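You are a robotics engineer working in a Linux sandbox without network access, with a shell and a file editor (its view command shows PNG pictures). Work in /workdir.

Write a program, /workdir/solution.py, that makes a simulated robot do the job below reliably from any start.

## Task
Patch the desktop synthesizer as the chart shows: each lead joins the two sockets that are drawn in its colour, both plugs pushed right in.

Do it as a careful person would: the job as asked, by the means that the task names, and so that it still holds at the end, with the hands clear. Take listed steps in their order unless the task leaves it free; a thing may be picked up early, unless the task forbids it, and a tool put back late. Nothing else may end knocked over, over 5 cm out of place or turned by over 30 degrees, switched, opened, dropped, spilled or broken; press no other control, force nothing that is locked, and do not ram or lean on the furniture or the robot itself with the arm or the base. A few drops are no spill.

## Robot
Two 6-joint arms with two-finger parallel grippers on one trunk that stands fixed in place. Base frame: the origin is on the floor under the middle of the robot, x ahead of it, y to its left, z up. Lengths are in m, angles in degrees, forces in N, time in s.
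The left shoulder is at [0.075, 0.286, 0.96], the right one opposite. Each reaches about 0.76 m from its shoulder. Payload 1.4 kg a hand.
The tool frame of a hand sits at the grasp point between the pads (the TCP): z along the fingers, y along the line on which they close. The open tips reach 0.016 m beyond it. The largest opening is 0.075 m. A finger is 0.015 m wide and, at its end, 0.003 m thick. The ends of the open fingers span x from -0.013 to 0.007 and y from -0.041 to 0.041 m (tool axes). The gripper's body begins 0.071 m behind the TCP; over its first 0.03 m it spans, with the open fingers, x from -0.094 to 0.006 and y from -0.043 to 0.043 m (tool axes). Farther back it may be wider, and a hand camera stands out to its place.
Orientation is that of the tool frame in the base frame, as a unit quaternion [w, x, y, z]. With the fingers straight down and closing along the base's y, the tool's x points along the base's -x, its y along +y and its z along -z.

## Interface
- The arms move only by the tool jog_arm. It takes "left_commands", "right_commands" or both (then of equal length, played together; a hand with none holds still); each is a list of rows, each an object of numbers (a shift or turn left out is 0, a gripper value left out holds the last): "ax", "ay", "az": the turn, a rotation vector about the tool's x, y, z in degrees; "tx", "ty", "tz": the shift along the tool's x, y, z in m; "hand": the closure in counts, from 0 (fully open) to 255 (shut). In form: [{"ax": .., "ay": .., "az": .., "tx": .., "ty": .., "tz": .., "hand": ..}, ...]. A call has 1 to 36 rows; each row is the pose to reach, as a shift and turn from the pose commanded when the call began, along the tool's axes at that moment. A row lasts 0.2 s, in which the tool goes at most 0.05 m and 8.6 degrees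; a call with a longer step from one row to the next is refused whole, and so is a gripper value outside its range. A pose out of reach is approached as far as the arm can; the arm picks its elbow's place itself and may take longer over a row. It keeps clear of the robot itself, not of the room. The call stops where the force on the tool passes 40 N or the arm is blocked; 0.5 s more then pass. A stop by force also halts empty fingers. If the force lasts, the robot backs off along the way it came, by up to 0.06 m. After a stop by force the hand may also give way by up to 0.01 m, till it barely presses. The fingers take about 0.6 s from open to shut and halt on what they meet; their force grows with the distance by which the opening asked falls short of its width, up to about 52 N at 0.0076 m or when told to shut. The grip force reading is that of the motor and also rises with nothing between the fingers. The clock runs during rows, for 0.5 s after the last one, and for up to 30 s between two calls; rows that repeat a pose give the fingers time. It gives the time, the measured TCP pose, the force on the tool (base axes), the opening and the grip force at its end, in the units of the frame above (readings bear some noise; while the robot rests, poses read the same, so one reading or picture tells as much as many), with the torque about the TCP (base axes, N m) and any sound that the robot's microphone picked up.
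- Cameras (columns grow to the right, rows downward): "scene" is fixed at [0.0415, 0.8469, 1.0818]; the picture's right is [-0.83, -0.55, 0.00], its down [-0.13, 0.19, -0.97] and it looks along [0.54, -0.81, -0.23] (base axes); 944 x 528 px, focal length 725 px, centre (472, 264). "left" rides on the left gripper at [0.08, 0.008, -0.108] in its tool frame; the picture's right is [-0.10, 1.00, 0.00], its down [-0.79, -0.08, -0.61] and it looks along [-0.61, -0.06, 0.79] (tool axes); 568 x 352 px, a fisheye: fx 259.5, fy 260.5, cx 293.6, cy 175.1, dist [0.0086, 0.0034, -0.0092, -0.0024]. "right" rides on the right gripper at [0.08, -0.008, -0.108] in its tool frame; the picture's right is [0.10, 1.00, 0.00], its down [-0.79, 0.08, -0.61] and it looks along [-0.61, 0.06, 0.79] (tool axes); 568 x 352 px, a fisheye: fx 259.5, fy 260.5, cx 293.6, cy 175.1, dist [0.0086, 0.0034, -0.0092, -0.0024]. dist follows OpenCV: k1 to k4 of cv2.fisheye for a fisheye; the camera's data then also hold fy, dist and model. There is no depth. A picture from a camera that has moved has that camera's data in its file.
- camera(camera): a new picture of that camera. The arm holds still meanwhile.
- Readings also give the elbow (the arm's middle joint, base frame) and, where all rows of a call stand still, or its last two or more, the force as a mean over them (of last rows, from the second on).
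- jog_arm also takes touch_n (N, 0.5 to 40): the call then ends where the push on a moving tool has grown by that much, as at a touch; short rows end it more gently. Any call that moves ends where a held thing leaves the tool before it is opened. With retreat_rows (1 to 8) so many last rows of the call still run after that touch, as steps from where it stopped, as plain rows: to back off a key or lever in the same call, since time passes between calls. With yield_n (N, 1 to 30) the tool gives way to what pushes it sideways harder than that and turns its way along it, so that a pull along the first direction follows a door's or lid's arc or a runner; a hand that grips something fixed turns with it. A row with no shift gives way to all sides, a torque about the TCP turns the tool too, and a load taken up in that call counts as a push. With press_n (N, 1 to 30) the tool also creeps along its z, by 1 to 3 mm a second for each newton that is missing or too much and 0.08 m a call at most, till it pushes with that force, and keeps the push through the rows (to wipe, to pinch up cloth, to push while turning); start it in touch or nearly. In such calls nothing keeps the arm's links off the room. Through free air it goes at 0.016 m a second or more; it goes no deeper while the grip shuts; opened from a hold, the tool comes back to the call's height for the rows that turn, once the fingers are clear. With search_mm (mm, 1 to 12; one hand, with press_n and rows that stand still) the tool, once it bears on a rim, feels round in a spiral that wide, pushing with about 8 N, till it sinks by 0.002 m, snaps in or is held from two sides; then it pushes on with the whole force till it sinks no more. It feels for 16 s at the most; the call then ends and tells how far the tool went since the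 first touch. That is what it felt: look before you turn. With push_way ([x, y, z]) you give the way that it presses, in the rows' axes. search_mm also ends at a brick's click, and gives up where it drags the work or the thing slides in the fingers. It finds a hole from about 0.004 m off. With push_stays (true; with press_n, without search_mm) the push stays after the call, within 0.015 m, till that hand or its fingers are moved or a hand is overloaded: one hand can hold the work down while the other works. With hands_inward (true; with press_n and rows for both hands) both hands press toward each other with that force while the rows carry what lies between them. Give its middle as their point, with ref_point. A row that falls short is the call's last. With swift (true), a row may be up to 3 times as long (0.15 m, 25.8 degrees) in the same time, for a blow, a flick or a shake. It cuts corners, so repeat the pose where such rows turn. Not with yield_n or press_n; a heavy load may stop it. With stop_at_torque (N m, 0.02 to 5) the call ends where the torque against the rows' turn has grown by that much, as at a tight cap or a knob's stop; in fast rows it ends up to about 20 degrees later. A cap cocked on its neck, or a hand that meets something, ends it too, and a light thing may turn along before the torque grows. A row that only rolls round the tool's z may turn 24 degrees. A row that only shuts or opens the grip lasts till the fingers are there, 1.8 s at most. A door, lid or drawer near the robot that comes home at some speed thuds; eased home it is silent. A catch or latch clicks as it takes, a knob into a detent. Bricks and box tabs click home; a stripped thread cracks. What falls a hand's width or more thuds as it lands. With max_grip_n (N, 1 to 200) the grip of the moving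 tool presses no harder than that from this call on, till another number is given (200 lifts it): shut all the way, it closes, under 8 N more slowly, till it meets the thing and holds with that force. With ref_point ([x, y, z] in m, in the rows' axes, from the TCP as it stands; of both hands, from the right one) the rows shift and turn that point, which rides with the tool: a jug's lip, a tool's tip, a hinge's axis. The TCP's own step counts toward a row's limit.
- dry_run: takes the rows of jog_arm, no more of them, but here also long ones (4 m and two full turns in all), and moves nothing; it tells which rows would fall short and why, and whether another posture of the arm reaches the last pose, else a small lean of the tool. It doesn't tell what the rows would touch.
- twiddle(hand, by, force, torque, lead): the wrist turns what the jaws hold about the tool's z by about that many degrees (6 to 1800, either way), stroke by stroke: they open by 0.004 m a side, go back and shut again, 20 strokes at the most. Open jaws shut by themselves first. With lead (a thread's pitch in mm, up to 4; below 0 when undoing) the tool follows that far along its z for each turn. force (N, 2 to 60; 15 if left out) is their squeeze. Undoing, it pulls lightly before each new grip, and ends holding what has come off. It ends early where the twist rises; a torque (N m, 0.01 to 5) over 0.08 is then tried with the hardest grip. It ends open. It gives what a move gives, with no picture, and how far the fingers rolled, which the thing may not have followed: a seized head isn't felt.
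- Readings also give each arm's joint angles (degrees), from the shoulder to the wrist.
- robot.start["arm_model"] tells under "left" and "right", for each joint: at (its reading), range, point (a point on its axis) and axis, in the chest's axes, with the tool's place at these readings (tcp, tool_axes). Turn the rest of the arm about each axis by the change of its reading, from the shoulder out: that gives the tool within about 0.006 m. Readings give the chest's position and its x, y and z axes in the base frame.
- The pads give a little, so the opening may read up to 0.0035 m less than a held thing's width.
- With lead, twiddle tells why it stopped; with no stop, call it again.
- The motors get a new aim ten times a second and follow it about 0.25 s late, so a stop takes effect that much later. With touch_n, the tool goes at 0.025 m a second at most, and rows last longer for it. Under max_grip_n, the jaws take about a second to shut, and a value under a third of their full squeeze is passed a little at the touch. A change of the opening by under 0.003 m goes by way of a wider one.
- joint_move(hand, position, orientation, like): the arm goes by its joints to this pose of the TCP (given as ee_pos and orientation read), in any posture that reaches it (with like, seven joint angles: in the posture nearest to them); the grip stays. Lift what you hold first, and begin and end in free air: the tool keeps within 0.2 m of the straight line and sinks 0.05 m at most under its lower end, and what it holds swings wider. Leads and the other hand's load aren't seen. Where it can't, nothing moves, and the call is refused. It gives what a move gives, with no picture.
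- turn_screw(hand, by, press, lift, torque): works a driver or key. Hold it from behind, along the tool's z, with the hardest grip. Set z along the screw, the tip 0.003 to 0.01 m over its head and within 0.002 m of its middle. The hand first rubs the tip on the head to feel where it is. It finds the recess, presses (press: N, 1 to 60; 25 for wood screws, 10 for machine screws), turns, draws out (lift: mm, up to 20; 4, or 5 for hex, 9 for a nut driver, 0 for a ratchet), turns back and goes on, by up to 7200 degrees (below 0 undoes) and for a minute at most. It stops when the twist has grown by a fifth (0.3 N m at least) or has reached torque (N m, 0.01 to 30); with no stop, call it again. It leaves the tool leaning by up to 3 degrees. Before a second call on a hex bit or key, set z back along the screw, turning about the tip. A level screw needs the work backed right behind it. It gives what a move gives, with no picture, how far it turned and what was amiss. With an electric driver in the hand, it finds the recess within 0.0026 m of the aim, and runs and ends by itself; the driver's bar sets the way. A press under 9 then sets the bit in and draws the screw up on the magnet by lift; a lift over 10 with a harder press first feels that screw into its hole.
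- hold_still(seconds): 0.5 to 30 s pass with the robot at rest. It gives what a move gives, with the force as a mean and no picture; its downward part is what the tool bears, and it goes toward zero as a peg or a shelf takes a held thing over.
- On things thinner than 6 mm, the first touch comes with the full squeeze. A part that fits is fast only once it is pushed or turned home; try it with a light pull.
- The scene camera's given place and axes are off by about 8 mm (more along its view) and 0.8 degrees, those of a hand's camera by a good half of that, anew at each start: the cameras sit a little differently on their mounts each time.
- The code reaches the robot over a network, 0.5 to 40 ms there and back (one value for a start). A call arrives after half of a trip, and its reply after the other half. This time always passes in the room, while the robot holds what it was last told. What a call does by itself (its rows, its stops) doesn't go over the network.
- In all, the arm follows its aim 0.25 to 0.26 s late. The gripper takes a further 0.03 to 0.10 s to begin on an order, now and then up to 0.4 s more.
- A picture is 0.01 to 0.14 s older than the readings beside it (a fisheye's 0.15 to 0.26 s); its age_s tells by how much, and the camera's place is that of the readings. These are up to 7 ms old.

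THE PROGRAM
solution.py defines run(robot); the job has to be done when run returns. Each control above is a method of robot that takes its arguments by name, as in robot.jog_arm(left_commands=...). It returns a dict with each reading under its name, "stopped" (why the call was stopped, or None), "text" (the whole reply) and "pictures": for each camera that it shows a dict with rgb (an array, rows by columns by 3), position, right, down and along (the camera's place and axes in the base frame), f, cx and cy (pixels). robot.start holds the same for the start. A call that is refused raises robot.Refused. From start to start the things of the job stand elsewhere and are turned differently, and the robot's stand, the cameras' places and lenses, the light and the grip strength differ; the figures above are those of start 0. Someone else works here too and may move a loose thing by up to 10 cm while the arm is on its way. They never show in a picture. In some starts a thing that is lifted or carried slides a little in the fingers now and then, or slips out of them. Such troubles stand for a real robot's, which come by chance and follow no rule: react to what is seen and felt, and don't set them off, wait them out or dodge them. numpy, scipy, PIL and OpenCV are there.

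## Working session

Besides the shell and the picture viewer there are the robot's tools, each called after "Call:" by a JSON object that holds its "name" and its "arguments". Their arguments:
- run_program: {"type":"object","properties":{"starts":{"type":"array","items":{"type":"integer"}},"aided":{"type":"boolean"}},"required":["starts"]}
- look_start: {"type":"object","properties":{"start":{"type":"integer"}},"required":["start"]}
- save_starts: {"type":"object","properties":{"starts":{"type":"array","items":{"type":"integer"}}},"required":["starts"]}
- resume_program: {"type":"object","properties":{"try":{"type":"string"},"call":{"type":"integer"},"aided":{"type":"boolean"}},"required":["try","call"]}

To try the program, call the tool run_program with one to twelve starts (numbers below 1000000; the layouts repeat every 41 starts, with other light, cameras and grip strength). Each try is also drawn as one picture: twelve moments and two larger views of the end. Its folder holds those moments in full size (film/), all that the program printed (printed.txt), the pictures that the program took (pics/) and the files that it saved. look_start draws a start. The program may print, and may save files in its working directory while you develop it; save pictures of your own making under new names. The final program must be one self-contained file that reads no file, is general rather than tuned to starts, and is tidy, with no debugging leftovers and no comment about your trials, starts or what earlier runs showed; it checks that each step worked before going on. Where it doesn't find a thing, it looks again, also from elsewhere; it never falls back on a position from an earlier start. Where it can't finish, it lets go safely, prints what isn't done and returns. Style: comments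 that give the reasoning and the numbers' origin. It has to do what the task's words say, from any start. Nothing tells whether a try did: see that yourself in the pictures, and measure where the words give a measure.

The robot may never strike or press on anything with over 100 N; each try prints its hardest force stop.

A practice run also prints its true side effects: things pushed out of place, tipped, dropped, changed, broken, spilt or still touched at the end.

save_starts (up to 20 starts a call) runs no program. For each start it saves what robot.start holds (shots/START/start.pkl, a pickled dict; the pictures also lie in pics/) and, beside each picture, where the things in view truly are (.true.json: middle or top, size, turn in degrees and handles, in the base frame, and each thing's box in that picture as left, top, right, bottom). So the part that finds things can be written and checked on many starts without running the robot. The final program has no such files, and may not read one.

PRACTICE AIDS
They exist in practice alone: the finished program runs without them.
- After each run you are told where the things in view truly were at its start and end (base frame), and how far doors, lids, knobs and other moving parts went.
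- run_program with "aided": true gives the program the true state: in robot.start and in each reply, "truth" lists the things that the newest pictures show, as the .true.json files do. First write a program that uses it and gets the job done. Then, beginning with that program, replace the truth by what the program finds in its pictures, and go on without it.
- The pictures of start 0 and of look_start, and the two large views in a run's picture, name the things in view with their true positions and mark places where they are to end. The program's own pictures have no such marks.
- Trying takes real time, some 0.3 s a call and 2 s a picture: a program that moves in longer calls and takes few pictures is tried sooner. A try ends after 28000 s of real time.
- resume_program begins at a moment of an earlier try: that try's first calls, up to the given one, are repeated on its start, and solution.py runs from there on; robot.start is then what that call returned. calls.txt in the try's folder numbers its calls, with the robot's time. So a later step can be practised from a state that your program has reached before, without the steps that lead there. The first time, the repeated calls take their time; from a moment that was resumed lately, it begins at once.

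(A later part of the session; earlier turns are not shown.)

```bash
cd /workdir && ls && wc -l src/*.py dev/*.py && cat src/a_geo.py && cat src/c_arm.py
```

```text
dev
pics
runs
shots
solution.py
src
start0
tmp
   153 src/a_geo.py
   149 src/b_panel.py
   251 src/c_arm.py
   250 src/d_sight.py
   402 src/e_job.py
    17 dev/an5.py
    14 dev/an6.py
    10 dev/cal1.py
    18 dev/cal2.py
    27 dev/cal3.py
    18 dev/e1.py
    21 dev/e2.py
     8 dev/e3.py
    14 dev/e4.py
    16 dev/e5.py
    19 dev/e6.py
    20 dev/e7.py
     3 dev/full.py
    33 dev/harness.py
    11 dev/id1.py
    13 dev/lay.py
     5 dev/ldck.py
    59 dev/lib0.py
    85 dev/log.py
     9 dev/mv.py
    25 dev/panel1.py
     5 dev/q.py
    15 dev/sh.py
     2 dev/state.py
    13 dev/t_chart.py
    14 dev/t_chart2.py
    27 dev/t_col.py
    17 dev/t_lay.py
     8 dev/t_panel.py
    17 dev/t_plug.py
    14 dev/t_view.py
    37 dev/tips.py
    33 dev/u.py
    74 dev/vis0.py
    39 dev/x1.py
    23 dev/x2.py
    26 dev/x3.py
    26 dev/x4.py
    13 dev/x5.py
    27 dev/x6.py
    15 dev/xs.py
  2095 total
import itertools

import cv2
import numpy as np

# ---------------------------------------------------------------- geometry

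UP = np.array([0.0, 0.0, 1.0])
DEG = np.pi / 180


def unit(v):
    return v / (np.linalg.norm(v, axis=-1, keepdims=True) + 1e-12)


def turn(w):
    """Rotation matrix of a rotation vector (rad)."""
    return cv2.Rodrigues(np.asarray(w, float))[0]


def turn_of(R):
    """Rotation vector (rad) of a rotation matrix."""
    v = np.array([R[2, 1] - R[1, 2], R[0, 2] - R[2, 0], R[1, 0] - R[0, 1]]) / 2
    s, c = np.linalg.norm(v), (np.trace(R) - 1) / 2
    if s < 1e-6 and c < 0:
        return cv2.Rodrigues(R)[0].ravel()
    return v * (np.arctan2(s, c) / s if s > 1e-12 else 1)


def frame(columns):
    """The rotation nearest to three rounded axes."""
    u, _, v = np.linalg.svd(np.array(columns, float).T)
    return u @ v


def quat_frame(q):
    q = unit(np.array(q, float))
    return turn(unit(q[1:]) * 2 * np.arctan2(np.linalg.norm(q[1:]), q[0]))


def heading(a):
    return np.array([np.cos(a), np.sin(a), 0.0])


def azimuth(v):
    return np.arctan2(v[1], v[0])


def wrap(a):
    return (a + np.pi) % (2 * np.pi) - np.pi


def flat(v):
    return v * np.array([1.0, 1.0, 0.0])


def hand_frame(side, lean=0.0):
    """Fingers down, the camera toward azimuth `side`. With lean > 0 the fingers point away
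    from the camera's side, which lowers the camera."""
    x = heading(side)
    return np.array([x, np.cross(-UP, x), -UP]).T @ turn([0, -lean, 0])


def sample(image, uv, fill=np.nan):
    """Image values at sub-pixel places (..., 2); `fill` outside the picture."""
    places = np.clip(uv, -99, 9999).astype(np.float32).reshape(-1, uv.shape[-2], 2)
    parts = [cv2.remap(image, places[i:i + 30000], None, cv2.INTER_LINEAR, borderValue=(fill,) * 4)
             for i in range(0, len(places), 30000)]
    return np.concatenate(parts).reshape(uv.shape[:-1] + image.shape[2:])


def peaks(rows):
    """Sub-sample place of each row's maximum, and its value."""
    rows = np.nan_to_num(rows, nan=-9.0)
    i, r = np.clip(rows.argmax(1), 1, rows.shape[1] - 2), np.arange(len(rows))
    a, b, c = rows[r, i - 1], rows[r, i], rows[r, i + 1]
    return i + np.clip(0.5 * (a - c) / np.minimum(a - 2 * b + c, -1e-6), -1, 1), b


def robust_fit(residuals, x, prior_info, scales):
    """Gauss-Newton with a prior at x = 0; residuals beyond the (shrinking) scale lose their
    weight. Returns x and its information matrix."""
    for scale in scales:
        r = residuals(x)
        J = np.stack([(residuals(x + 1e-5 * e) - r) / 1e-5 for e in np.eye(len(x))], 1)
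        w = 1 / (scale * (1 + (r / scale) ** 2)) ** 2
        info = J.T @ (J * w[:, None]) + prior_info
        x = x - np.linalg.solve(info, J.T @ (w * r) + prior_info @ x)
    return x, info


class View:
    """A picture with its lens and its camera's pose (axes R as columns, place C)."""

    def __init__(self, picture):
        self.rgb = np.asarray(picture["rgb"])
        self.f = np.array([picture["f"], picture.get("fy", picture["f"])])
        self.c = np.array([picture["cx"], picture["cy"]])
        self.dist = picture["dist"] if picture.get("model") == "fisheye" else None
        self.R = frame([picture["right"], picture["down"], picture["along"]])
        self.C = np.array(picture["position"], float)
        # The offset of 12 keeps the grain of black parts from looking like contrast.
        self.grey = cv2.cvtColor(self.rgb, cv2.COLOR_RGB2GRAY).astype(np.float32) + 12
        self.log = np.log(self.grey)
        self.white = None                     # the camera's colour for grey
        self.hand = self.opening = None       # of the gripper that carries the camera

    def _bend(self, angle):
        k, t = self.dist, np.minimum(angle * angle, 1.8)
        return 1 + t * (k[0] + t * (k[1] + t * (k[2] + t * k[3])))

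    def pixel(self, points, R=None, C=None):
        X = (points - (self.C if C is None else C)) @ (self.R if R is None else R)
        if self.dist is None:
            return self.c + self.f * X[..., :2] / np.maximum(X[..., 2:], 1e-3)
        r = np.hypot(X[..., 0], X[..., 1]) + 1e-12
        angle = np.arctan2(r, X[..., 2])
        return self.c + self.f * X[..., :2] * (angle * self._bend(angle) / r)[..., None]

    def ray(self, uv):
        m = (np.asarray(uv, float) - self.c) / self.f
        if self.dist is None:
            return unit(np.concatenate([m, np.ones_like(m[..., :1])], -1)) @ self.R.T
        angle = bent = np.linalg.norm(m, axis=-1, keepdims=True)
        for _ in range(4):
            angle = bent / self._bend(angle)
        return np.concatenate([unit(m) * np.sin(angle), np.cos(angle)], -1) @ self.R.T

    def shows(self, points):
        """Which points lie within the picture and not behind the camera's own gripper. The
        fingers' faces toward it lie at x = 0.007 and widen by 0.7 mm for each mm from the tip."""
        uv = np.abs(self.pixel(points) - self.c)
        inside = (uv < self.c - 7).all(-1)
        if self.hand is None:
            return inside
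        p, R = self.hand
        eye, far = (self.C - p) @ R, (points - p) @ R
        share = (eye[0] - 0.007) / np.maximum(eye[0] - far[..., 0], 1e-6)
        _, y, z = np.moveaxis(eye + share[..., None] * (far - eye), -1, 0)
        beside = np.abs(y) - self.opening / 2
        finger = (z < 0.02) & (beside > -0.004) & (beside < 0.02 - 0.7 * z)
        return inside & (np.linalg.norm(uv, axis=-1) < 265) & ~((share < 1) & (finger | (z < -0.04)))

    def on_level(self, uv, z):
        d = self.ray(uv)
        return self.C + d * ((z - self.C[2]) / np.minimum(d[..., 2:], -1e-3))


def ground_grid(centre, reach, cell):
    """Points of a level square round `centre`; columns run along x, rows along y."""
    steps = np.arange(-round(reach / cell), round(reach / cell) + 1) * cell
    x, y = np.meshgrid(steps, steps)
    return centre + np.stack([x, y, 0 * x], -1)


# ---------------------------------------------------------------- an arm

OPEN = 0.075
FINGER_CORNER = np.array([[0.0065, -0.039, 0.015], [0.0065, 0.039, 0.015]])   # open tips, as seen
# A joint trails its command by about this much (friction over stiffness), shoulder to wrist.
PLAY = np.array([0.33, 0.58, 0.45, 0.36, 0.42, 0.42]) * DEG
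# Calibration state: steady joint offsets, backlash, camera mount (turn, shift), base shift.
OFFSETS, BACKLASH, MOUNT_TURN, MOUNT_SHIFT, BASE = (slice(*s) for s in
                                                    ((0, 6), (6, 12), (12, 15), (15, 18), (18, 21)))
BACKLASH_SIGMA = 0.25 * DEG


class Trouble(Exception):
    """A step did not work out; the caller looks again and tries anew."""


class Arm:
    """One arm with its hand camera.

    The readings come from the motors and are off by degrees, so every picture that shows the
    panel updates a Kalman filter of the joints' offsets and the camera's mount. All poses
    that this class takes and gives are true ones, in the frame in which the panel was found."""

    def __init__(self, robot, name):
        self.robot, self.name = robot, name
        start = robot.start
        model = start["arm_model"][name]
        chest, axes = np.array(start["chest position"]), frame(start["chest axes"])
        self.moving = [i for i, (low, high) in enumerate(model["range"]) if high > low]
        self.q0 = np.array(model["at"])[self.moving] * DEG
        self.limits = np.array(model["range"])[self.moving] * DEG
        self.points = np.array(model["point"])[self.moving] @ axes.T + chest
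        self.axes = unit(np.array(model["axis"])[self.moving] @ axes.T)
        self.p0, self.R0 = axes @ model["tcp"] + chest, axes @ frame(model["tool_axes"])
        self.x = np.zeros(21)
        self.cov = np.diag(np.r_[[2 * DEG] * 6, [BACKLASH_SIGMA] * 6, [0.5 * DEG] * 3,
                                 [0.004] * 3, [0.012] * 3] ** 2)
        self.q, self.white = self.q0, None
        self.take(start)
        self.aim = self.q.copy()          # the joint angles last commanded
        camera = View(start["pictures"][name])
        p, R = self.forward(self.q)[:2]
        self.mount = R.T @ camera.R, R.T @ (camera.C - p)

    # -- kinematics

    def forward(self, q):
        """TCP place and frame at joint angles q, with the joints' axes and points."""
        R, t, axes, points = np.eye(3), np.zeros(3), [], []
        for axis, point, angle in zip(self.axes, self.points, q - self.q0):
            axes.append(R @ axis)
            points.append(R @ point + t)
            R = R @ turn(axis * angle)
            t = points[-1] - R @ point
        return R @ self.p0 + t, R @ self.R0, np.array(axes), np.array(points)

    def inverse(self, p, R, q):
        for _ in range(30):
            p1, R1, axes, points = self.forward(q)
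            error = np.r_[p - p1, turn_of(R @ R1.T)]
            if np.abs(error).max() < 1e-5:
                return q
            J = np.vstack([np.cross(axes, p1 - points).T, axes.T])
            step = np.linalg.solve(J.T @ J + 1e-6 * np.eye(6), J.T @ error)
            q = q + step * min(1, 0.5 / np.abs(step).max())
        return None

    def pose(self, q=None):
        p, R = self.forward((self.q if q is None else q) + self.x[OFFSETS] + self.x[BACKLASH])[:2]
        return p + self.x[BASE], R

    def joints_for(self, p, R, margin=3 * DEG, near=None):
        """The readings at which the hand truly has this pose, or None if out of reach."""
        if near is None:      # an elbow-up posture that faces the place
            swing = azimuth(p - self.points[0])
            roll = wrap(azimuth(R[:, 0] - R[:, 2] * R[2, 0]) - swing - np.pi)
            near = np.array([swing * self.axes[0, 2], 0.7, 1.4, 0.9, np.pi / 2,
                             np.clip(roll * np.sign(self.axes[5, 2]), -2, 2)])
        offset = self.x[OFFSETS] + self.x[BACKLASH]
        q = self.inverse(p - self.x[BASE], R, near + offset)
        if q is None:
            return None
        q = q - offset
        # Under 20 degrees the elbow is so straight that small moves swing it widely.
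        inside = (q > self.limits[:, 0] + margin).all() and (q < self.limits[:, 1] - margin).all()
        return q if inside and q[2] > 20 * DEG else None

    # -- readings and calibration

    def take(self, reply):
        name = self.name
        angles = np.array(reply[name + "_joint angles"])[self.moving] * DEG
        q = self.inverse(np.array(reply[name + "_ee_pos"]), quat_frame(reply[name + "_orientation"]), angles)
        q = angles if q is None else q
        # What is known of a joint's backlash fades as the joint travels.
        keep = np.ones(21)
        keep[BACKLASH] = np.exp(-np.abs(q - self.q) / (4 * DEG))
        self.x, self.cov = self.x * keep, self.cov * np.outer(keep, keep)
        self.cov += np.diag((1 - keep ** 2) * BACKLASH_SIGMA ** 2)
        self.q, self.opening = q, reply[name + "_opening"]
        self.force = np.array(reply[name + "_force"])

    def place_camera(self, view):
        """Sets the view's pose from the calibration; returns its Jacobian in the state."""
        p, R, axes, points = self.forward(self.q + self.x[OFFSETS] + self.x[BACKLASH])
        C = p + R @ (self.mount[1] + self.x[MOUNT_SHIFT])
        view.R, view.C = R @ turn(self.x[MOUNT_TURN]) @ self.mount[0], C + self.x[BASE]
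        view.hand, view.opening = (p + self.x[BASE], R), self.opening
        H = np.zeros((6, 21))
        H[:, OFFSETS] = H[:, BACKLASH] = np.vstack([axes.T, np.cross(axes, C - points).T])
        H[:3, MOUNT_TURN], H[3:, MOUNT_SHIFT], H[3:, BASE] = R, R, np.eye(3)
        return H

    def register(self, view, panel, seen=None):
        """Calibrates on the panel, beginning where find_panel has `seen` it. Returns whether the
        view agrees with the panel's place, or None if it shows too little of it."""
        H = self.place_camera(view)
        cov = H @ self.cov @ H.T
        if seen is None:
            x, info, share = track_panel(view, panel, cov, (9, 4, 2.5))
        else:
            x = np.r_[UP * wrap(panel.yaw - seen.yaw), panel.world(seen.local(view.C)) - view.C]
            x, info, share = track_panel(view, panel, cov, (18, 9, 4, 2.5), x)
        if share is None or share < 0.6:
            return None if share is None else False
        gain = self.cov @ H.T @ np.linalg.inv(cov)
        self.x = self.x + gain @ x
        self.cov = self.cov - gain @ (cov - np.linalg.inv(info)) @ gain.T
        self.place_camera(view)
        return True

    def picture(self):
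        view = View(self.robot.camera(camera=self.name)["pictures"][self.name])
        view.white = self.white
        self.place_camera(view)
        return view

    def register_fingers(self, views):
        """Calibrates the mount on the open fingertips. They stay dark in every view while the
        background changes, so the brightest of the views shows them cleanly."""
        view, bright = views[0], np.max([v.grey for v in views], 0)

        def expected(x):
            R, C = turn(x[MOUNT_TURN]) @ self.mount[0], self.mount[1] + x[MOUNT_SHIFT]
            return view.pixel(FINGER_CORNER, R, C).ravel()

        seen = [finger_corner(bright, uv) for uv in expected(self.x).reshape(2, 2)]
        if any(s is None for s in seen):
            return False
        H = np.stack([(expected(self.x + 1e-5 * e) - expected(self.x)) / 1e-5 for e in np.eye(21)], 1)
        error, spread = np.ravel(seen) - expected(self.x), H @ self.cov @ H.T + 0.5 ** 2 * np.eye(4)
        if error @ np.linalg.solve(spread, error) > 40:
            return False
        gain = self.cov @ H.T @ np.linalg.inv(spread)
        self.x, self.cov = self.x + gain @ error, self.cov - gain @ H @ self.cov
        return True

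    # -- motion

    def commands(self, path, opening=None):
        """Joint readings as rows: shifts and turns from the pose last commanded."""
        p0, R0 = self.forward(self.aim)[:2]
        rows = []
        for q in path:
            p, R = self.forward(q)[:2]
            values = np.r_[(p - p0) @ R0, turn_of(R0.T @ R) / DEG].tolist()
            rows.append(dict(zip(("tx", "ty", "tz", "ax", "ay", "az"), values)))
            if opening is not None:
                rows[-1]["hand"] = int(round(255 * (1 - opening / OPEN)))
        return {self.name + "_commands": rows}

    def play(self, path, opening=None, **options):
        """Commands a list of joint readings as rows; long steps are split to fit a row."""
        rows, last = [], self.aim
        for q in path:
            (p0, R0), (p1, R1) = self.forward(last)[:2], self.forward(q)[:2]
            n = int(max(np.linalg.norm(p1 - p0) / 0.036, np.linalg.norm(turn_of(R0.T @ R1)) / (6.5 * DEG),
                        np.abs(q - last).max() / (8 * DEG))) + 1
            rows += list(np.linspace(last, q, n + 1)[1:])
            last = q
        for first in range(0, len(rows), 36):
            part = rows[first:first + 36]
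            reply = self.robot.jog_arm(**self.commands(part, opening), **options)
            self.take(reply)
            self.aim = part[-1]
            if "press_n" in options:      # such a call leaves the command at the measured pose
                self.aim = self.q.copy()
            elif reply["stopped"] or "out of reach" in reply["text"]:
                self.aim = self.q.copy()
                raise Trouble("the %s arm was stopped: %s" % (self.name, reply["stopped"] or "out of reach"))
        return reply

    def line(self, q, p, R, step):
        """Joint readings along the straight way from q to a pose. The hand turns as it would
        if the joints went evenly, which keeps the wrist within its range."""
        goal = self.joints_for(p, R, 1.2 * DEG)
        if goal is None:
            raise Trouble("the %s arm cannot reach %s" % (self.name, np.round(p, 3)))
        p0 = self.pose(q)[0]
        n = int(max(np.linalg.norm(p - p0) / step, np.abs(goal - q).max() / (7 * DEG))) + 1
        path = []
        for a in np.arange(1, n + 1) / n:
            even = q + a * (goal - q)
            straight = self.joints_for(p0 + a * (p - p0), self.pose(even)[1], 1.2 * DEG, even)
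            path.append(even if straight is None else straight)
        return path

    def path(self, poses, step):
        """Joint commands straight through the poses (place, frame), `step` metres a row. Each
        joint's command leads it by its play, so that it comes to rest at the goal."""
        path = [self.q]
        for p, R in poses:
            path += self.line(path[-1], p, R, step)
        return [q + PLAY * np.clip((q - before) / (0.15 * DEG), -1, 1) for before, q in zip(path, path[1:])]

    def allows(self, *poses):
        """Whether the way through these poses is in reach and keeps off the robot itself."""
        try:
            path = self.path(poses, 0.06)
        except Trouble:
            return False
        path = path[::-1][::len(path) // 36 + 1][::-1]
        return "fall short" not in self.robot.dry_run(**self.commands(path))["text"]

    def move(self, *poses, opening=None, step=0.03, free=True):
        path = self.path(poses, step)
        reply = self.play(path + path[-1:] * (2 if len(path) > 2 else 1), opening)
        if free:      # in free air the command cannot lie much farther off than the play
            self.aim = self.q + np.clip(self.aim - self.q, -1.5 * PLAY, 1.5 * PLAY)
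        return reply

    def grip(self, opening, force=200):
        self.play([self.aim] * 2, opening, max_grip_n=force)


def finger_corner(grey, uv):
    """The top end of a dark finger within some 20 px of uv, or None."""
    zoom, x0, y0 = 6, int(uv[0]) - 24, int(uv[1]) - 22
    patch = cv2.resize(grey[y0:y0 + 48, x0:x0 + 48], None, fx=zoom, fy=zoom, interpolation=cv2.INTER_CUBIC)
    dark, bright = np.percentile(patch, 4), np.percentile(patch[:30 * zoom], 35)
    _, labels, stats, _ = cv2.connectedComponentsWithStats((patch < (dark + bright) / 2).astype(np.uint8))
    top, height = stats[:, cv2.CC_STAT_TOP], stats[:, cv2.CC_STAT_HEIGHT]
    fingers = 1 + np.flatnonzero(((top + height == len(patch)) & (top > 0) & (height > 6 * zoom))[1:])
    if bright < 1.6 * dark or len(fingers) != 1:
        return None
    columns = np.flatnonzero(labels[top[fingers[0]] + 3 * zoom] == fingers[0])
    if not 3 * zoom < len(columns) < 11 * zoom:
        return None
    return np.array([x0 + (columns.mean() + 0.5) / zoom - 0.5, y0 + top[fingers[0]] / zoom - 0.5])
```

```bash
cd /workdir && cat src/e_job.py
```

```text
# ---------------------------------------------------------------- the job

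NARROW = 0.022       # opening round a plug: its neighbours may lie only 25 mm beside it
# A lying plug is gripped at its middle with the fingertips on the table: (x, y, z, angle).
LYING = np.array([-0.001, 0.0, 0.016 - RADIUS, 90 * DEG])
PIVOT = np.array([-0.009, 0.0, 0.011])      # in a light grip it turns about this point of the pads
# Where it then sits once it has been brushed upright against a cheek.
UPRIGHT = np.array([-0.005, 0.0, 0.017, 27 * DEG])
STAND = (0.2, 0.83)      # x and z of the front edge of the robot's stand, with 3 cm to spare
# Corners of the fingers (slightly open), of the gripper's body and of the camera, tool frame.
HAND = np.array([(x, s * y, z) for back, y, z in ((-0.008, 0.014, 0.015), (-0.028, 0.022, -0.005),
                                                  (-0.048, 0.033, -0.025), (-0.094, 0.05, -0.071))
                 for x in (back, back / 2, 0.007) for s in (-1, 0, 1)] + [(0.09, 0, -0.09)])


def held_axis(held):
    return np.array([np.sin(held[3]), 0.0, np.cos(held[3])])


def note(*words):
    print(*words)


class Job:
    """The leads lie flat, the sockets face up, and only the left arm reaches all of them. So
    the right arm hands far leads over by way of the table, and the left arm tips each plug up
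    between its fingers, against a cheek of the case, before it inserts it."""

    def __init__(self, robot):
        self.robot = robot
        self.left, self.right = Arm(robot, "left"), Arm(robot, "right")
        self.seated = {}                            # socket: colour of the plug in it
        self.seen = {colour: [] for colour in HUES}     # loose plugs as last seen
        self.parked = set()

    # -- moving about

    def route(self, arm, p, R):
        """The poses on the way to one in free air, over the top of the plugs and their loops."""
        self.make_room(arm)
        p0, R0 = arm.pose()
        if np.linalg.norm(flat(p - p0)) < 0.04 and np.linalg.norm(turn_of(R @ R0.T)) < 30 * DEG:
            return [(p, R)]
        near_case = self.panel.gap(np.linspace(p0, p, 12)).min() < 0.1
        level = self.panel.table + (0.15 if near_case else 0.07)
        return self.above(arm, p0, R0, level) + self.above(arm, p, R, level) + [(p, R)]

    def travel(self, arm, p, R, opening=None):
        arm.move(*self.route(arm, p, R), opening=opening)

    def above(self, arm, p, R, level):
        """The pose raised to that level, as a list that is empty if it needs no raising. Where
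        the wrist cannot keep its attitude so high, the fingers lean outward."""
        if p[2] >= level:
            return []
        outward = np.cross(-UP, unit(flat(p - arm.points[0])))
        for z in np.linspace(level, p[2], 5):
            for lean in np.array([0, 10, 20, 30, 45]) * DEG:
                pose = np.r_[p[:2], z], turn(outward * lean) @ R
                if arm.joints_for(*pose) is not None:
                    return [pose]
        return []

    def make_room(self, arm):
        """Parks the other arm on its own side, high above the table."""
        other = self.right if arm is self.left else self.left
        if other not in self.parked:
            self.park(other)
        self.parked.discard(arm)

    def park(self, arm):
        side = np.sign(arm.points[0][1])
        p = np.array([0.30, 0.42 * side, self.panel.table + 0.28])
        rise = self.above(arm, *arm.pose(), self.panel.table + 0.2)
        arm.move(*rise, (p, hand_frame(azimuth(arm.points[0] - p), 15 * DEG)))
        self.parked.add(arm)

    # -- looking

    def view_pose(self, arm, target, distance, swivel=0.0, lean=10 * DEG):
        """A pose from which the camera has the target just above the fingers, or None."""
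        for more in np.arange(0, 61, 10) * DEG:
            R = hand_frame(azimuth(arm.points[0] - target) + swivel, lean + more)
            eye = target - R @ [-np.sin(22 * DEG), 0, np.cos(22 * DEG)] * distance
            p = eye - R @ arm.mount[1]
            if eye[0] > 0.19 and arm.joints_for(p, R) is not None:     # clear of the robot's stand
                return p, R
        return None

    def look(self, arm):
        """A picture, calibrated on the panel if that shows; follows the panel if it was moved."""
        view = arm.picture()
        view.on_panel = arm.register(view, self.panel)
        return view

    def note_plugs(self, view, colour):
        standing = [k for k, c in self.seated.items() if c == colour]
        found = find_plugs(view, self.panel, colour, standing)
        if found:
            self.seen[colour] = found
        return found

    def overview(self, arm, target):
        """Looks at a part of the table and notes what lies there."""
        pose = self.view_pose(arm, np.r_[target[:2], self.panel.table], 0.28, lean=-12 * DEG)
        if pose is None:
            return None
        self.travel(arm, *pose, opening=OPEN)
        view = self.look(arm)
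        self.map.update(view, self.panel)
        return view

    def recalibrate(self, arm, view):
        """Calibrates on a view in which the panel may lie centimetres off."""
        seen = find_panel(view, self.panel.centre, 0.068, self.panel.yaw + np.arange(-9, 10, 3) * DEG,
                          np.arange(-0.04, 0.041, 0.01))
        return seen is not None and arm.register(view, self.panel, seen)

    def calibrate(self, arm, sights):
        """Views of the panel from several sides: (place on it, distance, swivel, lean)."""
        views = []
        for place, distance, swivel, lean in sights:
            pose = self.view_pose(arm, self.panel.world([*place, 0]), distance, swivel * DEG, lean * DEG)
            if pose is None:
                continue
            self.travel(arm, *pose, opening=OPEN)
            view = arm.picture()
            if (views and arm.register(view, self.panel)) or self.recalibrate(arm, view):
                views.append(view)
        if len(views) < 2:
            raise Trouble("the %s camera does not find the panel" % arm.name)
        arm.register_fingers(views)
        arm.white = table_white(views, self.panel)
        for view in views:
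            view.white = arm.white
            self.map.update(view, self.panel)

    def survey(self):
        scene = View(self.robot.start["pictures"]["scene"])
        self.panel = find_panel(scene, np.array([0.58, 0.2, 0.78]), 0.35, np.arange(-150, -29, 5) * DEG)
        scene.white = table_white([scene], self.panel)
        self.chart = read_chart(scene, self.panel)
        note("chart:", self.chart)
        self.map = TableMap(self.panel)
        self.calibrate(self.left, [((0.03, -0.04), 0.28, 0, 15), ((0.12, -0.05), 0.25, 55, 20),
                                   ((0.15, -0.11), 0.23, 0, 5), ((-0.1, -0.06), 0.25, -55, 20),
                                   ((0, -0.07), 0.21, 0, 25)])
        self.calibrate(self.right, [((0.11, -0.04), 0.30, 0, 20), ((0.14, -0.06), 0.26, -45, 15),
                                    ((0.14, -0.03), 0.26, 40, 15), ((0.16, -0.08), 0.22, 0, 10)])
        view = self.overview(self.right, np.array([0.3, -0.15]))
        for colour in HUES:
            self.note_plugs(view, colour)
            note(colour, [(p.centre.round(3), round(azimuth(p.axis) / DEG), round(p.score, 2)) for p in self.seen[colour]])

    # -- picking up and putting down

    def hand_is_clear(self, p, R):
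        """Whether the gripper at this pose keeps off the case and the plugs that stand in it."""
        points = p + HAND @ R.T
        height = points[:, 2] - self.panel.centre[2]
        if ((self.panel.gap(points) < 0.006) & (height < 0.004)).any():
            return False
        return not any(((np.linalg.norm(flat(points - self.panel.world(SOCKETS[k])), axis=1) < 0.018)
                        & (height < 0.045)).any() for k in self.seated)

    def grasp_poses(self, arm, plug, facing=1):
        """The poses that grip a lying plug, its pin toward the camera (facing 1) or away."""
        for lean in np.array([0, -8, -16, 8, 16]) * DEG:
            R = hand_frame(azimuth(plug.axis * facing), lean)
            p = plug.centre - R @ LYING[:3]
            if (p[0] > 0.2 and self.hand_is_clear(p + UP * 0.004, R)
                    and all(arm.joints_for(p + UP * h, R, 4 * DEG) is not None for h in (0, 0.06))):
                yield p, R

    def can_grip(self, arm, plug, facing=1):
        return next(self.grasp_poses(arm, plug, facing), None) is not None

    def grasp_pose(self, arm, plug, facing=1, spare=0.002):
        """The first of them that the robot allows, with some room to spare toward its stand."""
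        for p, R in self.grasp_poses(arm, plug, facing):
            if arm.allows(*self.route(arm, p + UP * 0.03, R), (p - [spare, 0, 0.007 + spare], R)):
                return p, R
        return None

    def approach_pose(self, arm, pose, plug, height):
        """The grasp pose raised; near the robot it leans back till the stand hides nothing."""
        for back in np.arange(0, 25, 6) * DEG:
            w = turn(pose[1][:, 1] * back)
            p, R = plug.centre + w @ (pose[0] - plug.centre) + UP * height, w @ pose[1]
            eye, front = p + R @ arm.mount[1], plug.centre - [0.02, 0, 0]
            if (front + (eye - front) * (STAND[1] - front[2]) / (eye[2] - front[2]))[0] > STAND[0]:
                break
        return (p, R) if arm.joints_for(p, R) is not None else (pose[0] + UP * height, pose[1])

    def pick(self, arm, colour, plug, facing=1):
        """Closes in on a lying plug, looking at each height, and lifts it."""
        heights, looks = [0.06, 0.025, 0.008], 0
        while heights:
            pose = self.grasp_pose(arm, plug, facing)
            if pose is None or looks > 8:
                raise Trouble("the %s plug cannot be gripped as it lies" % colour)
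            self.travel(arm, *self.approach_pose(arm, pose, plug, heights[0]), opening=NARROW)
            found = self.note_plugs(self.look(arm), colour)
            looks += 1
            if not found:
                self.seen[colour] = []
                raise Trouble("the %s plug is no longer where it was" % colour)
            before, plug = plug, min(found, key=lambda f: np.linalg.norm(f.centre - plug.centre))
            moved = np.linalg.norm(flat(plug.centre - before.centre))
            if moved > 0.015 or plug.axis @ before.axis < np.cos(20 * DEG):
                heights = [0.025, 0.008] if moved < 0.03 else [0.06, 0.025, 0.008]
            else:
                heights.pop(0)
        pose = self.grasp_pose(arm, plug, facing)
        if pose is None:
            raise Trouble("the %s plug cannot be gripped as it lies" % colour)
        # The soft arm is sent 5 mm too deep, so the fingertips surely reach the table.
        ground = self.panel.centre[2] if self.panel.gap(plug.centre) < 0 else self.panel.table
        p, R = pose
        arm.move((np.r_[p[:2], ground + 0.016 - 0.005], R), step=0.01, free=False)
        arm.grip(0)
        arm.move((p + UP * 0.04, R))
        self.check_hold(arm, colour)
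        self.seen[colour] = []

    def check_hold(self, arm, colour):
        """The body reads 10 mm wide in a firm grip; the cable or nothing read far less."""
        if not 0.008 < arm.opening < 0.013:
            raise Trouble("the %s hand does not hold the %s plug" % (arm.name, colour))

    def lay(self, arm, colour, hang, landing, goal):
        """Lifts the lead until its other plug hangs free, sets that down at `landing`, and pays
        the cable out on the way to the goal pose. `hang` is how far it reaches below the hand."""
        p0, R0 = arm.pose()
        level = self.panel.table + hang + 0.05
        over = np.r_[landing[:2], self.panel.table] + unit(flat(goal[1][:, 0])) * 0.05
        top = self.above(arm, over, goal[1], level)
        arm.move(*self.above(arm, p0, R0, level), step=0.02)
        arm.move(*top, step=0.015)
        self.check_hold(arm, colour)
        self.robot.hold_still(seconds=2)
        down = self.above(arm, over, goal[1], self.panel.table + hang - 0.005)
        between = 0.45 * over + 0.55 * goal[0]
        arm.move(*down, *self.above(arm, np.r_[between[:2], goal[0][2]], goal[1], self.panel.table + 0.6 * hang),
                 goal, step=0.015)
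        self.check_hold(arm, colour)

    def stage(self, arm, colour, plug, facing):
        """Brings a lead to where the left hand can take its plug, the pin toward the robot."""
        room = self.map.room(self.panel, colour)
        spots = self.map.points[::3, ::3].reshape(-1, 3)
        pivot = self.panel.world([CASE[0] + 0.09, -0.1, 0])
        worth = np.minimum(room(spots), 0.07) - 0.12 * np.linalg.norm(flat(spots - pivot), axis=1)
        for spot in spots[np.argsort(-worth)[:300]]:
            laid = Plug(spot + UP * RADIUS, heading(np.pi), 1)
            goal = next(self.grasp_poses(arm, laid, facing), None)
            if goal and spot[0] > 0.26 and self.can_grip(self.left, laid):
                break
        else:
            raise Trouble("no free place for the %s lead" % colour)
        ways = np.array([heading(a) for a in np.arange(-70, 71, 10) * DEG])
        lanes = room(spot + ways[:, None] * np.linspace(0.08, 0.24, 5)[:, None]).min(1)
        way = ways[np.argmax(np.minimum(lanes, 0.05) + 0.02 * ways[:, 0])]
        self.pick(arm, colour, plug, facing)
        self.lay(arm, colour, 0.335, spot + 0.22 * way, (goal[0] + UP * 0.03, goal[1]))
        arm.move((goal[0] - UP * 0.001, goal[1]), step=0.01, free=False)
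        arm.grip(NARROW)
        arm.move((goal[0] + UP * 0.06, goal[1]))
        self.seen[colour] = [laid]

    def take(self, colour):
        """Gets a plug of this colour into the left hand, the pin toward the camera."""
        for _ in range(4):
            plugs = self.seen[colour]
            for plug in plugs:
                if self.grasp_pose(self.left, plug, spare=0.012):
                    return self.pick(self.left, colour, plug)
            for arm, facing, plug in itertools.product((self.right, self.left), (1, -1), plugs):
                if self.grasp_pose(arm, plug, facing):
                    self.stage(arm, colour, plug, facing)
                    break
            else:
                raise Trouble("no %s plug found that can be gripped" % colour)

    # -- tipping up and inserting

    def tip_up(self, colour, side):
        """Turns the held plug from across the fingers to nearly along them. The grip is eased,
        and the pin is brushed up the left (side -1) or right (1) cheek, near its front corner.
        The cheek's friction then helps the turn; pushed straight on, the pin would jam."""
        arm = self.left

        def pose(out, up, lean=22):
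            """The pivot so many mm beside and above the cheek's top edge."""
            R = hand_frame(self.panel.yaw + (side > 0) * np.pi + side * 8 * DEG, lean * DEG)
            return self.panel.world([side * (CASE[0] + out * 1e-3), -0.062, up * 1e-3]) - R @ PIVOT, R

        self.travel(arm, *pose(45, 50))
        self.look(arm)
        self.check_hold(arm, colour)
        arm.move(pose(43, 0))
        self.look(arm)
        arm.move(pose(40, -15))
        arm.grip(0, 1)
        # The turn takes some 3 N, for which the arm yields about 1 cm: the path lies inside
        # the plug's arc, and what is still missing at its end is made up by measurement.
        goal, aim = np.array([8.0, 25.0]), np.array([3.0, 24.0])
        way = [pose(25, -13), pose(16, -4), pose(10, 6, 21), pose(6, 15, 19)]
        for _ in range(4):
            arm.move(*way, pose(*aim, 16), step=0.004, free=False)
            self.look(arm)
            p, R = arm.pose()
            x, _, z = self.panel.local(p + R @ PIVOT) * 1e3
            reached = np.array([side * x - CASE[0] * 1e3, z])
            note("   reached", reached.round(1), "aim", aim.round(1))
            if reached[0] < goal[0] + 1.5:
                break
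            aim, way = aim + np.clip(goal - reached, -8, 8), []
        arm.grip(0)
        arm.move(pose(20, 40, 16), *[q for q in (pose(20, 60, a) for a in (0, 8, 16)) if arm.joints_for(*q) is not None][:1])
        self.look(arm)
        self.check_hold(arm, colour)

    def socket_pose(self, k, held, height, swivel=0.0):
        """The hand's pose that has the plug upright, its tip at this height over socket k."""
        R = hand_frame(self.panel.yaw - np.pi / 2 + swivel, held[3])
        return self.panel.world(SOCKETS[k] + UP * height) - R @ (held[:3] + TIP * held_axis(held)), R

    def tip_offset(self, k, held):
        p, R = self.left.pose()
        return self.panel.local(p + R @ (held[:3] + TIP * held_axis(held))) - SOCKETS[k]

    def landing_for(self, colour, k):
        """Where the lead's other plug should come to lie: on free table, within the cable's
        reach of socket k, and pointing so that the left hand can take it."""
        room, socket = self.map.room(self.panel, colour), self.panel.world(SOCKETS[k])
        best = (-1, None)
        for a, reach in itertools.product(np.arange(-170, 30, 8) * DEG, (0.19, 0.21, 0.23)):
            way = heading(self.panel.yaw + a)
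            spot = np.r_[(socket + way * reach)[:2], self.panel.table + RADIUS]
            worth = min(room(spot[None])[0], self.panel.gap(spot) - 0.025)
            if worth > best[0] and all(self.can_grip(self.left, Plug(spot, turn(UP * d) @ way, 1))
                                       for d in (-25 * DEG, 25 * DEG)):
                best = (worth, spot)
        if best[1] is None:
            raise Trouble("no free place for the %s lead" % colour)
        return best[1]

    def insert(self, colour, k):
        arm, held = self.left, UPRIGHT
        self.travel(arm, *self.socket_pose(k, held, 0.045))
        view = self.look(arm)
        held, score = find_held_plug(view, colour, UPRIGHT, np.array([0.003, 0.002, 0.005, 3 * DEG]))
        self.check_hold(arm, colour)
        for attempt in range(3):
            for height in (0.012, 0.005, 0.003):
                arm.move(self.socket_pose(k, held, height), step=0.01)
                self.look(arm)
                if height < 0.01 and np.linalg.norm(self.tip_offset(k, held)[:2]) < 0.002:
                    break
            down = (-UP @ arm.pose()[1]).tolist()
            reply = arm.play([arm.aim] * 3, press_n=18, search_mm=5, push_way=down)
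            self.look(arm)
            if "snap" in reply["text"]:
                break
            if self.tip_offset(k, held)[2] < -0.003:
                p, R = arm.pose()
                mouth = self.panel.world(SOCKETS[k])
                rocks = [turn(R[:, 1] * a * DEG) for a in (0, 2, 4, 4, 2, 0, -2, -4, -4, -2, 0, 0)]
                reply = arm.play([arm.joints_for(mouth + w @ (p - mouth), w @ R, 0, arm.q) for w in rocks],
                                 press_n=20, push_way=down)
                self.look(arm)
                if "snap" in reply["text"]:
                    break
            arm.move(self.socket_pose(k, held, 0.02), step=0.01)
        else:
            raise Trouble("the %s plug does not go into socket %d" % (colour, k))
        self.seated[k] = colour
        arm.grip(NARROW)
        p, R = arm.pose()
        arm.move((p - R[:, 2] * 0.03 + UP * 0.015, R), (p - R[:, 2] * 0.07 + UP * 0.04, R), step=0.015)
        self.look(arm)

    def patch(self, colour):
        back, front = self.chart[colour]
        self.take(colour)
        self.tip_up(colour, 1)
        landing = self.landing_for(colour, back)
        self.lay(self.left, colour, 0.25, landing, self.socket_pose(back, UPRIGHT, 0.05))
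        self.insert(colour, back)
        self.note_plugs(self.overview(self.left, landing), colour)
        self.take(colour)
        self.tip_up(colour, np.sign(SOCKETS[back][0]))
        self.insert(colour, front)

    def run(self):
        self.survey()
        for colour in sorted(self.chart, key=self.chart.get):
            self.patch(colour)
        self.park(self.left)
```

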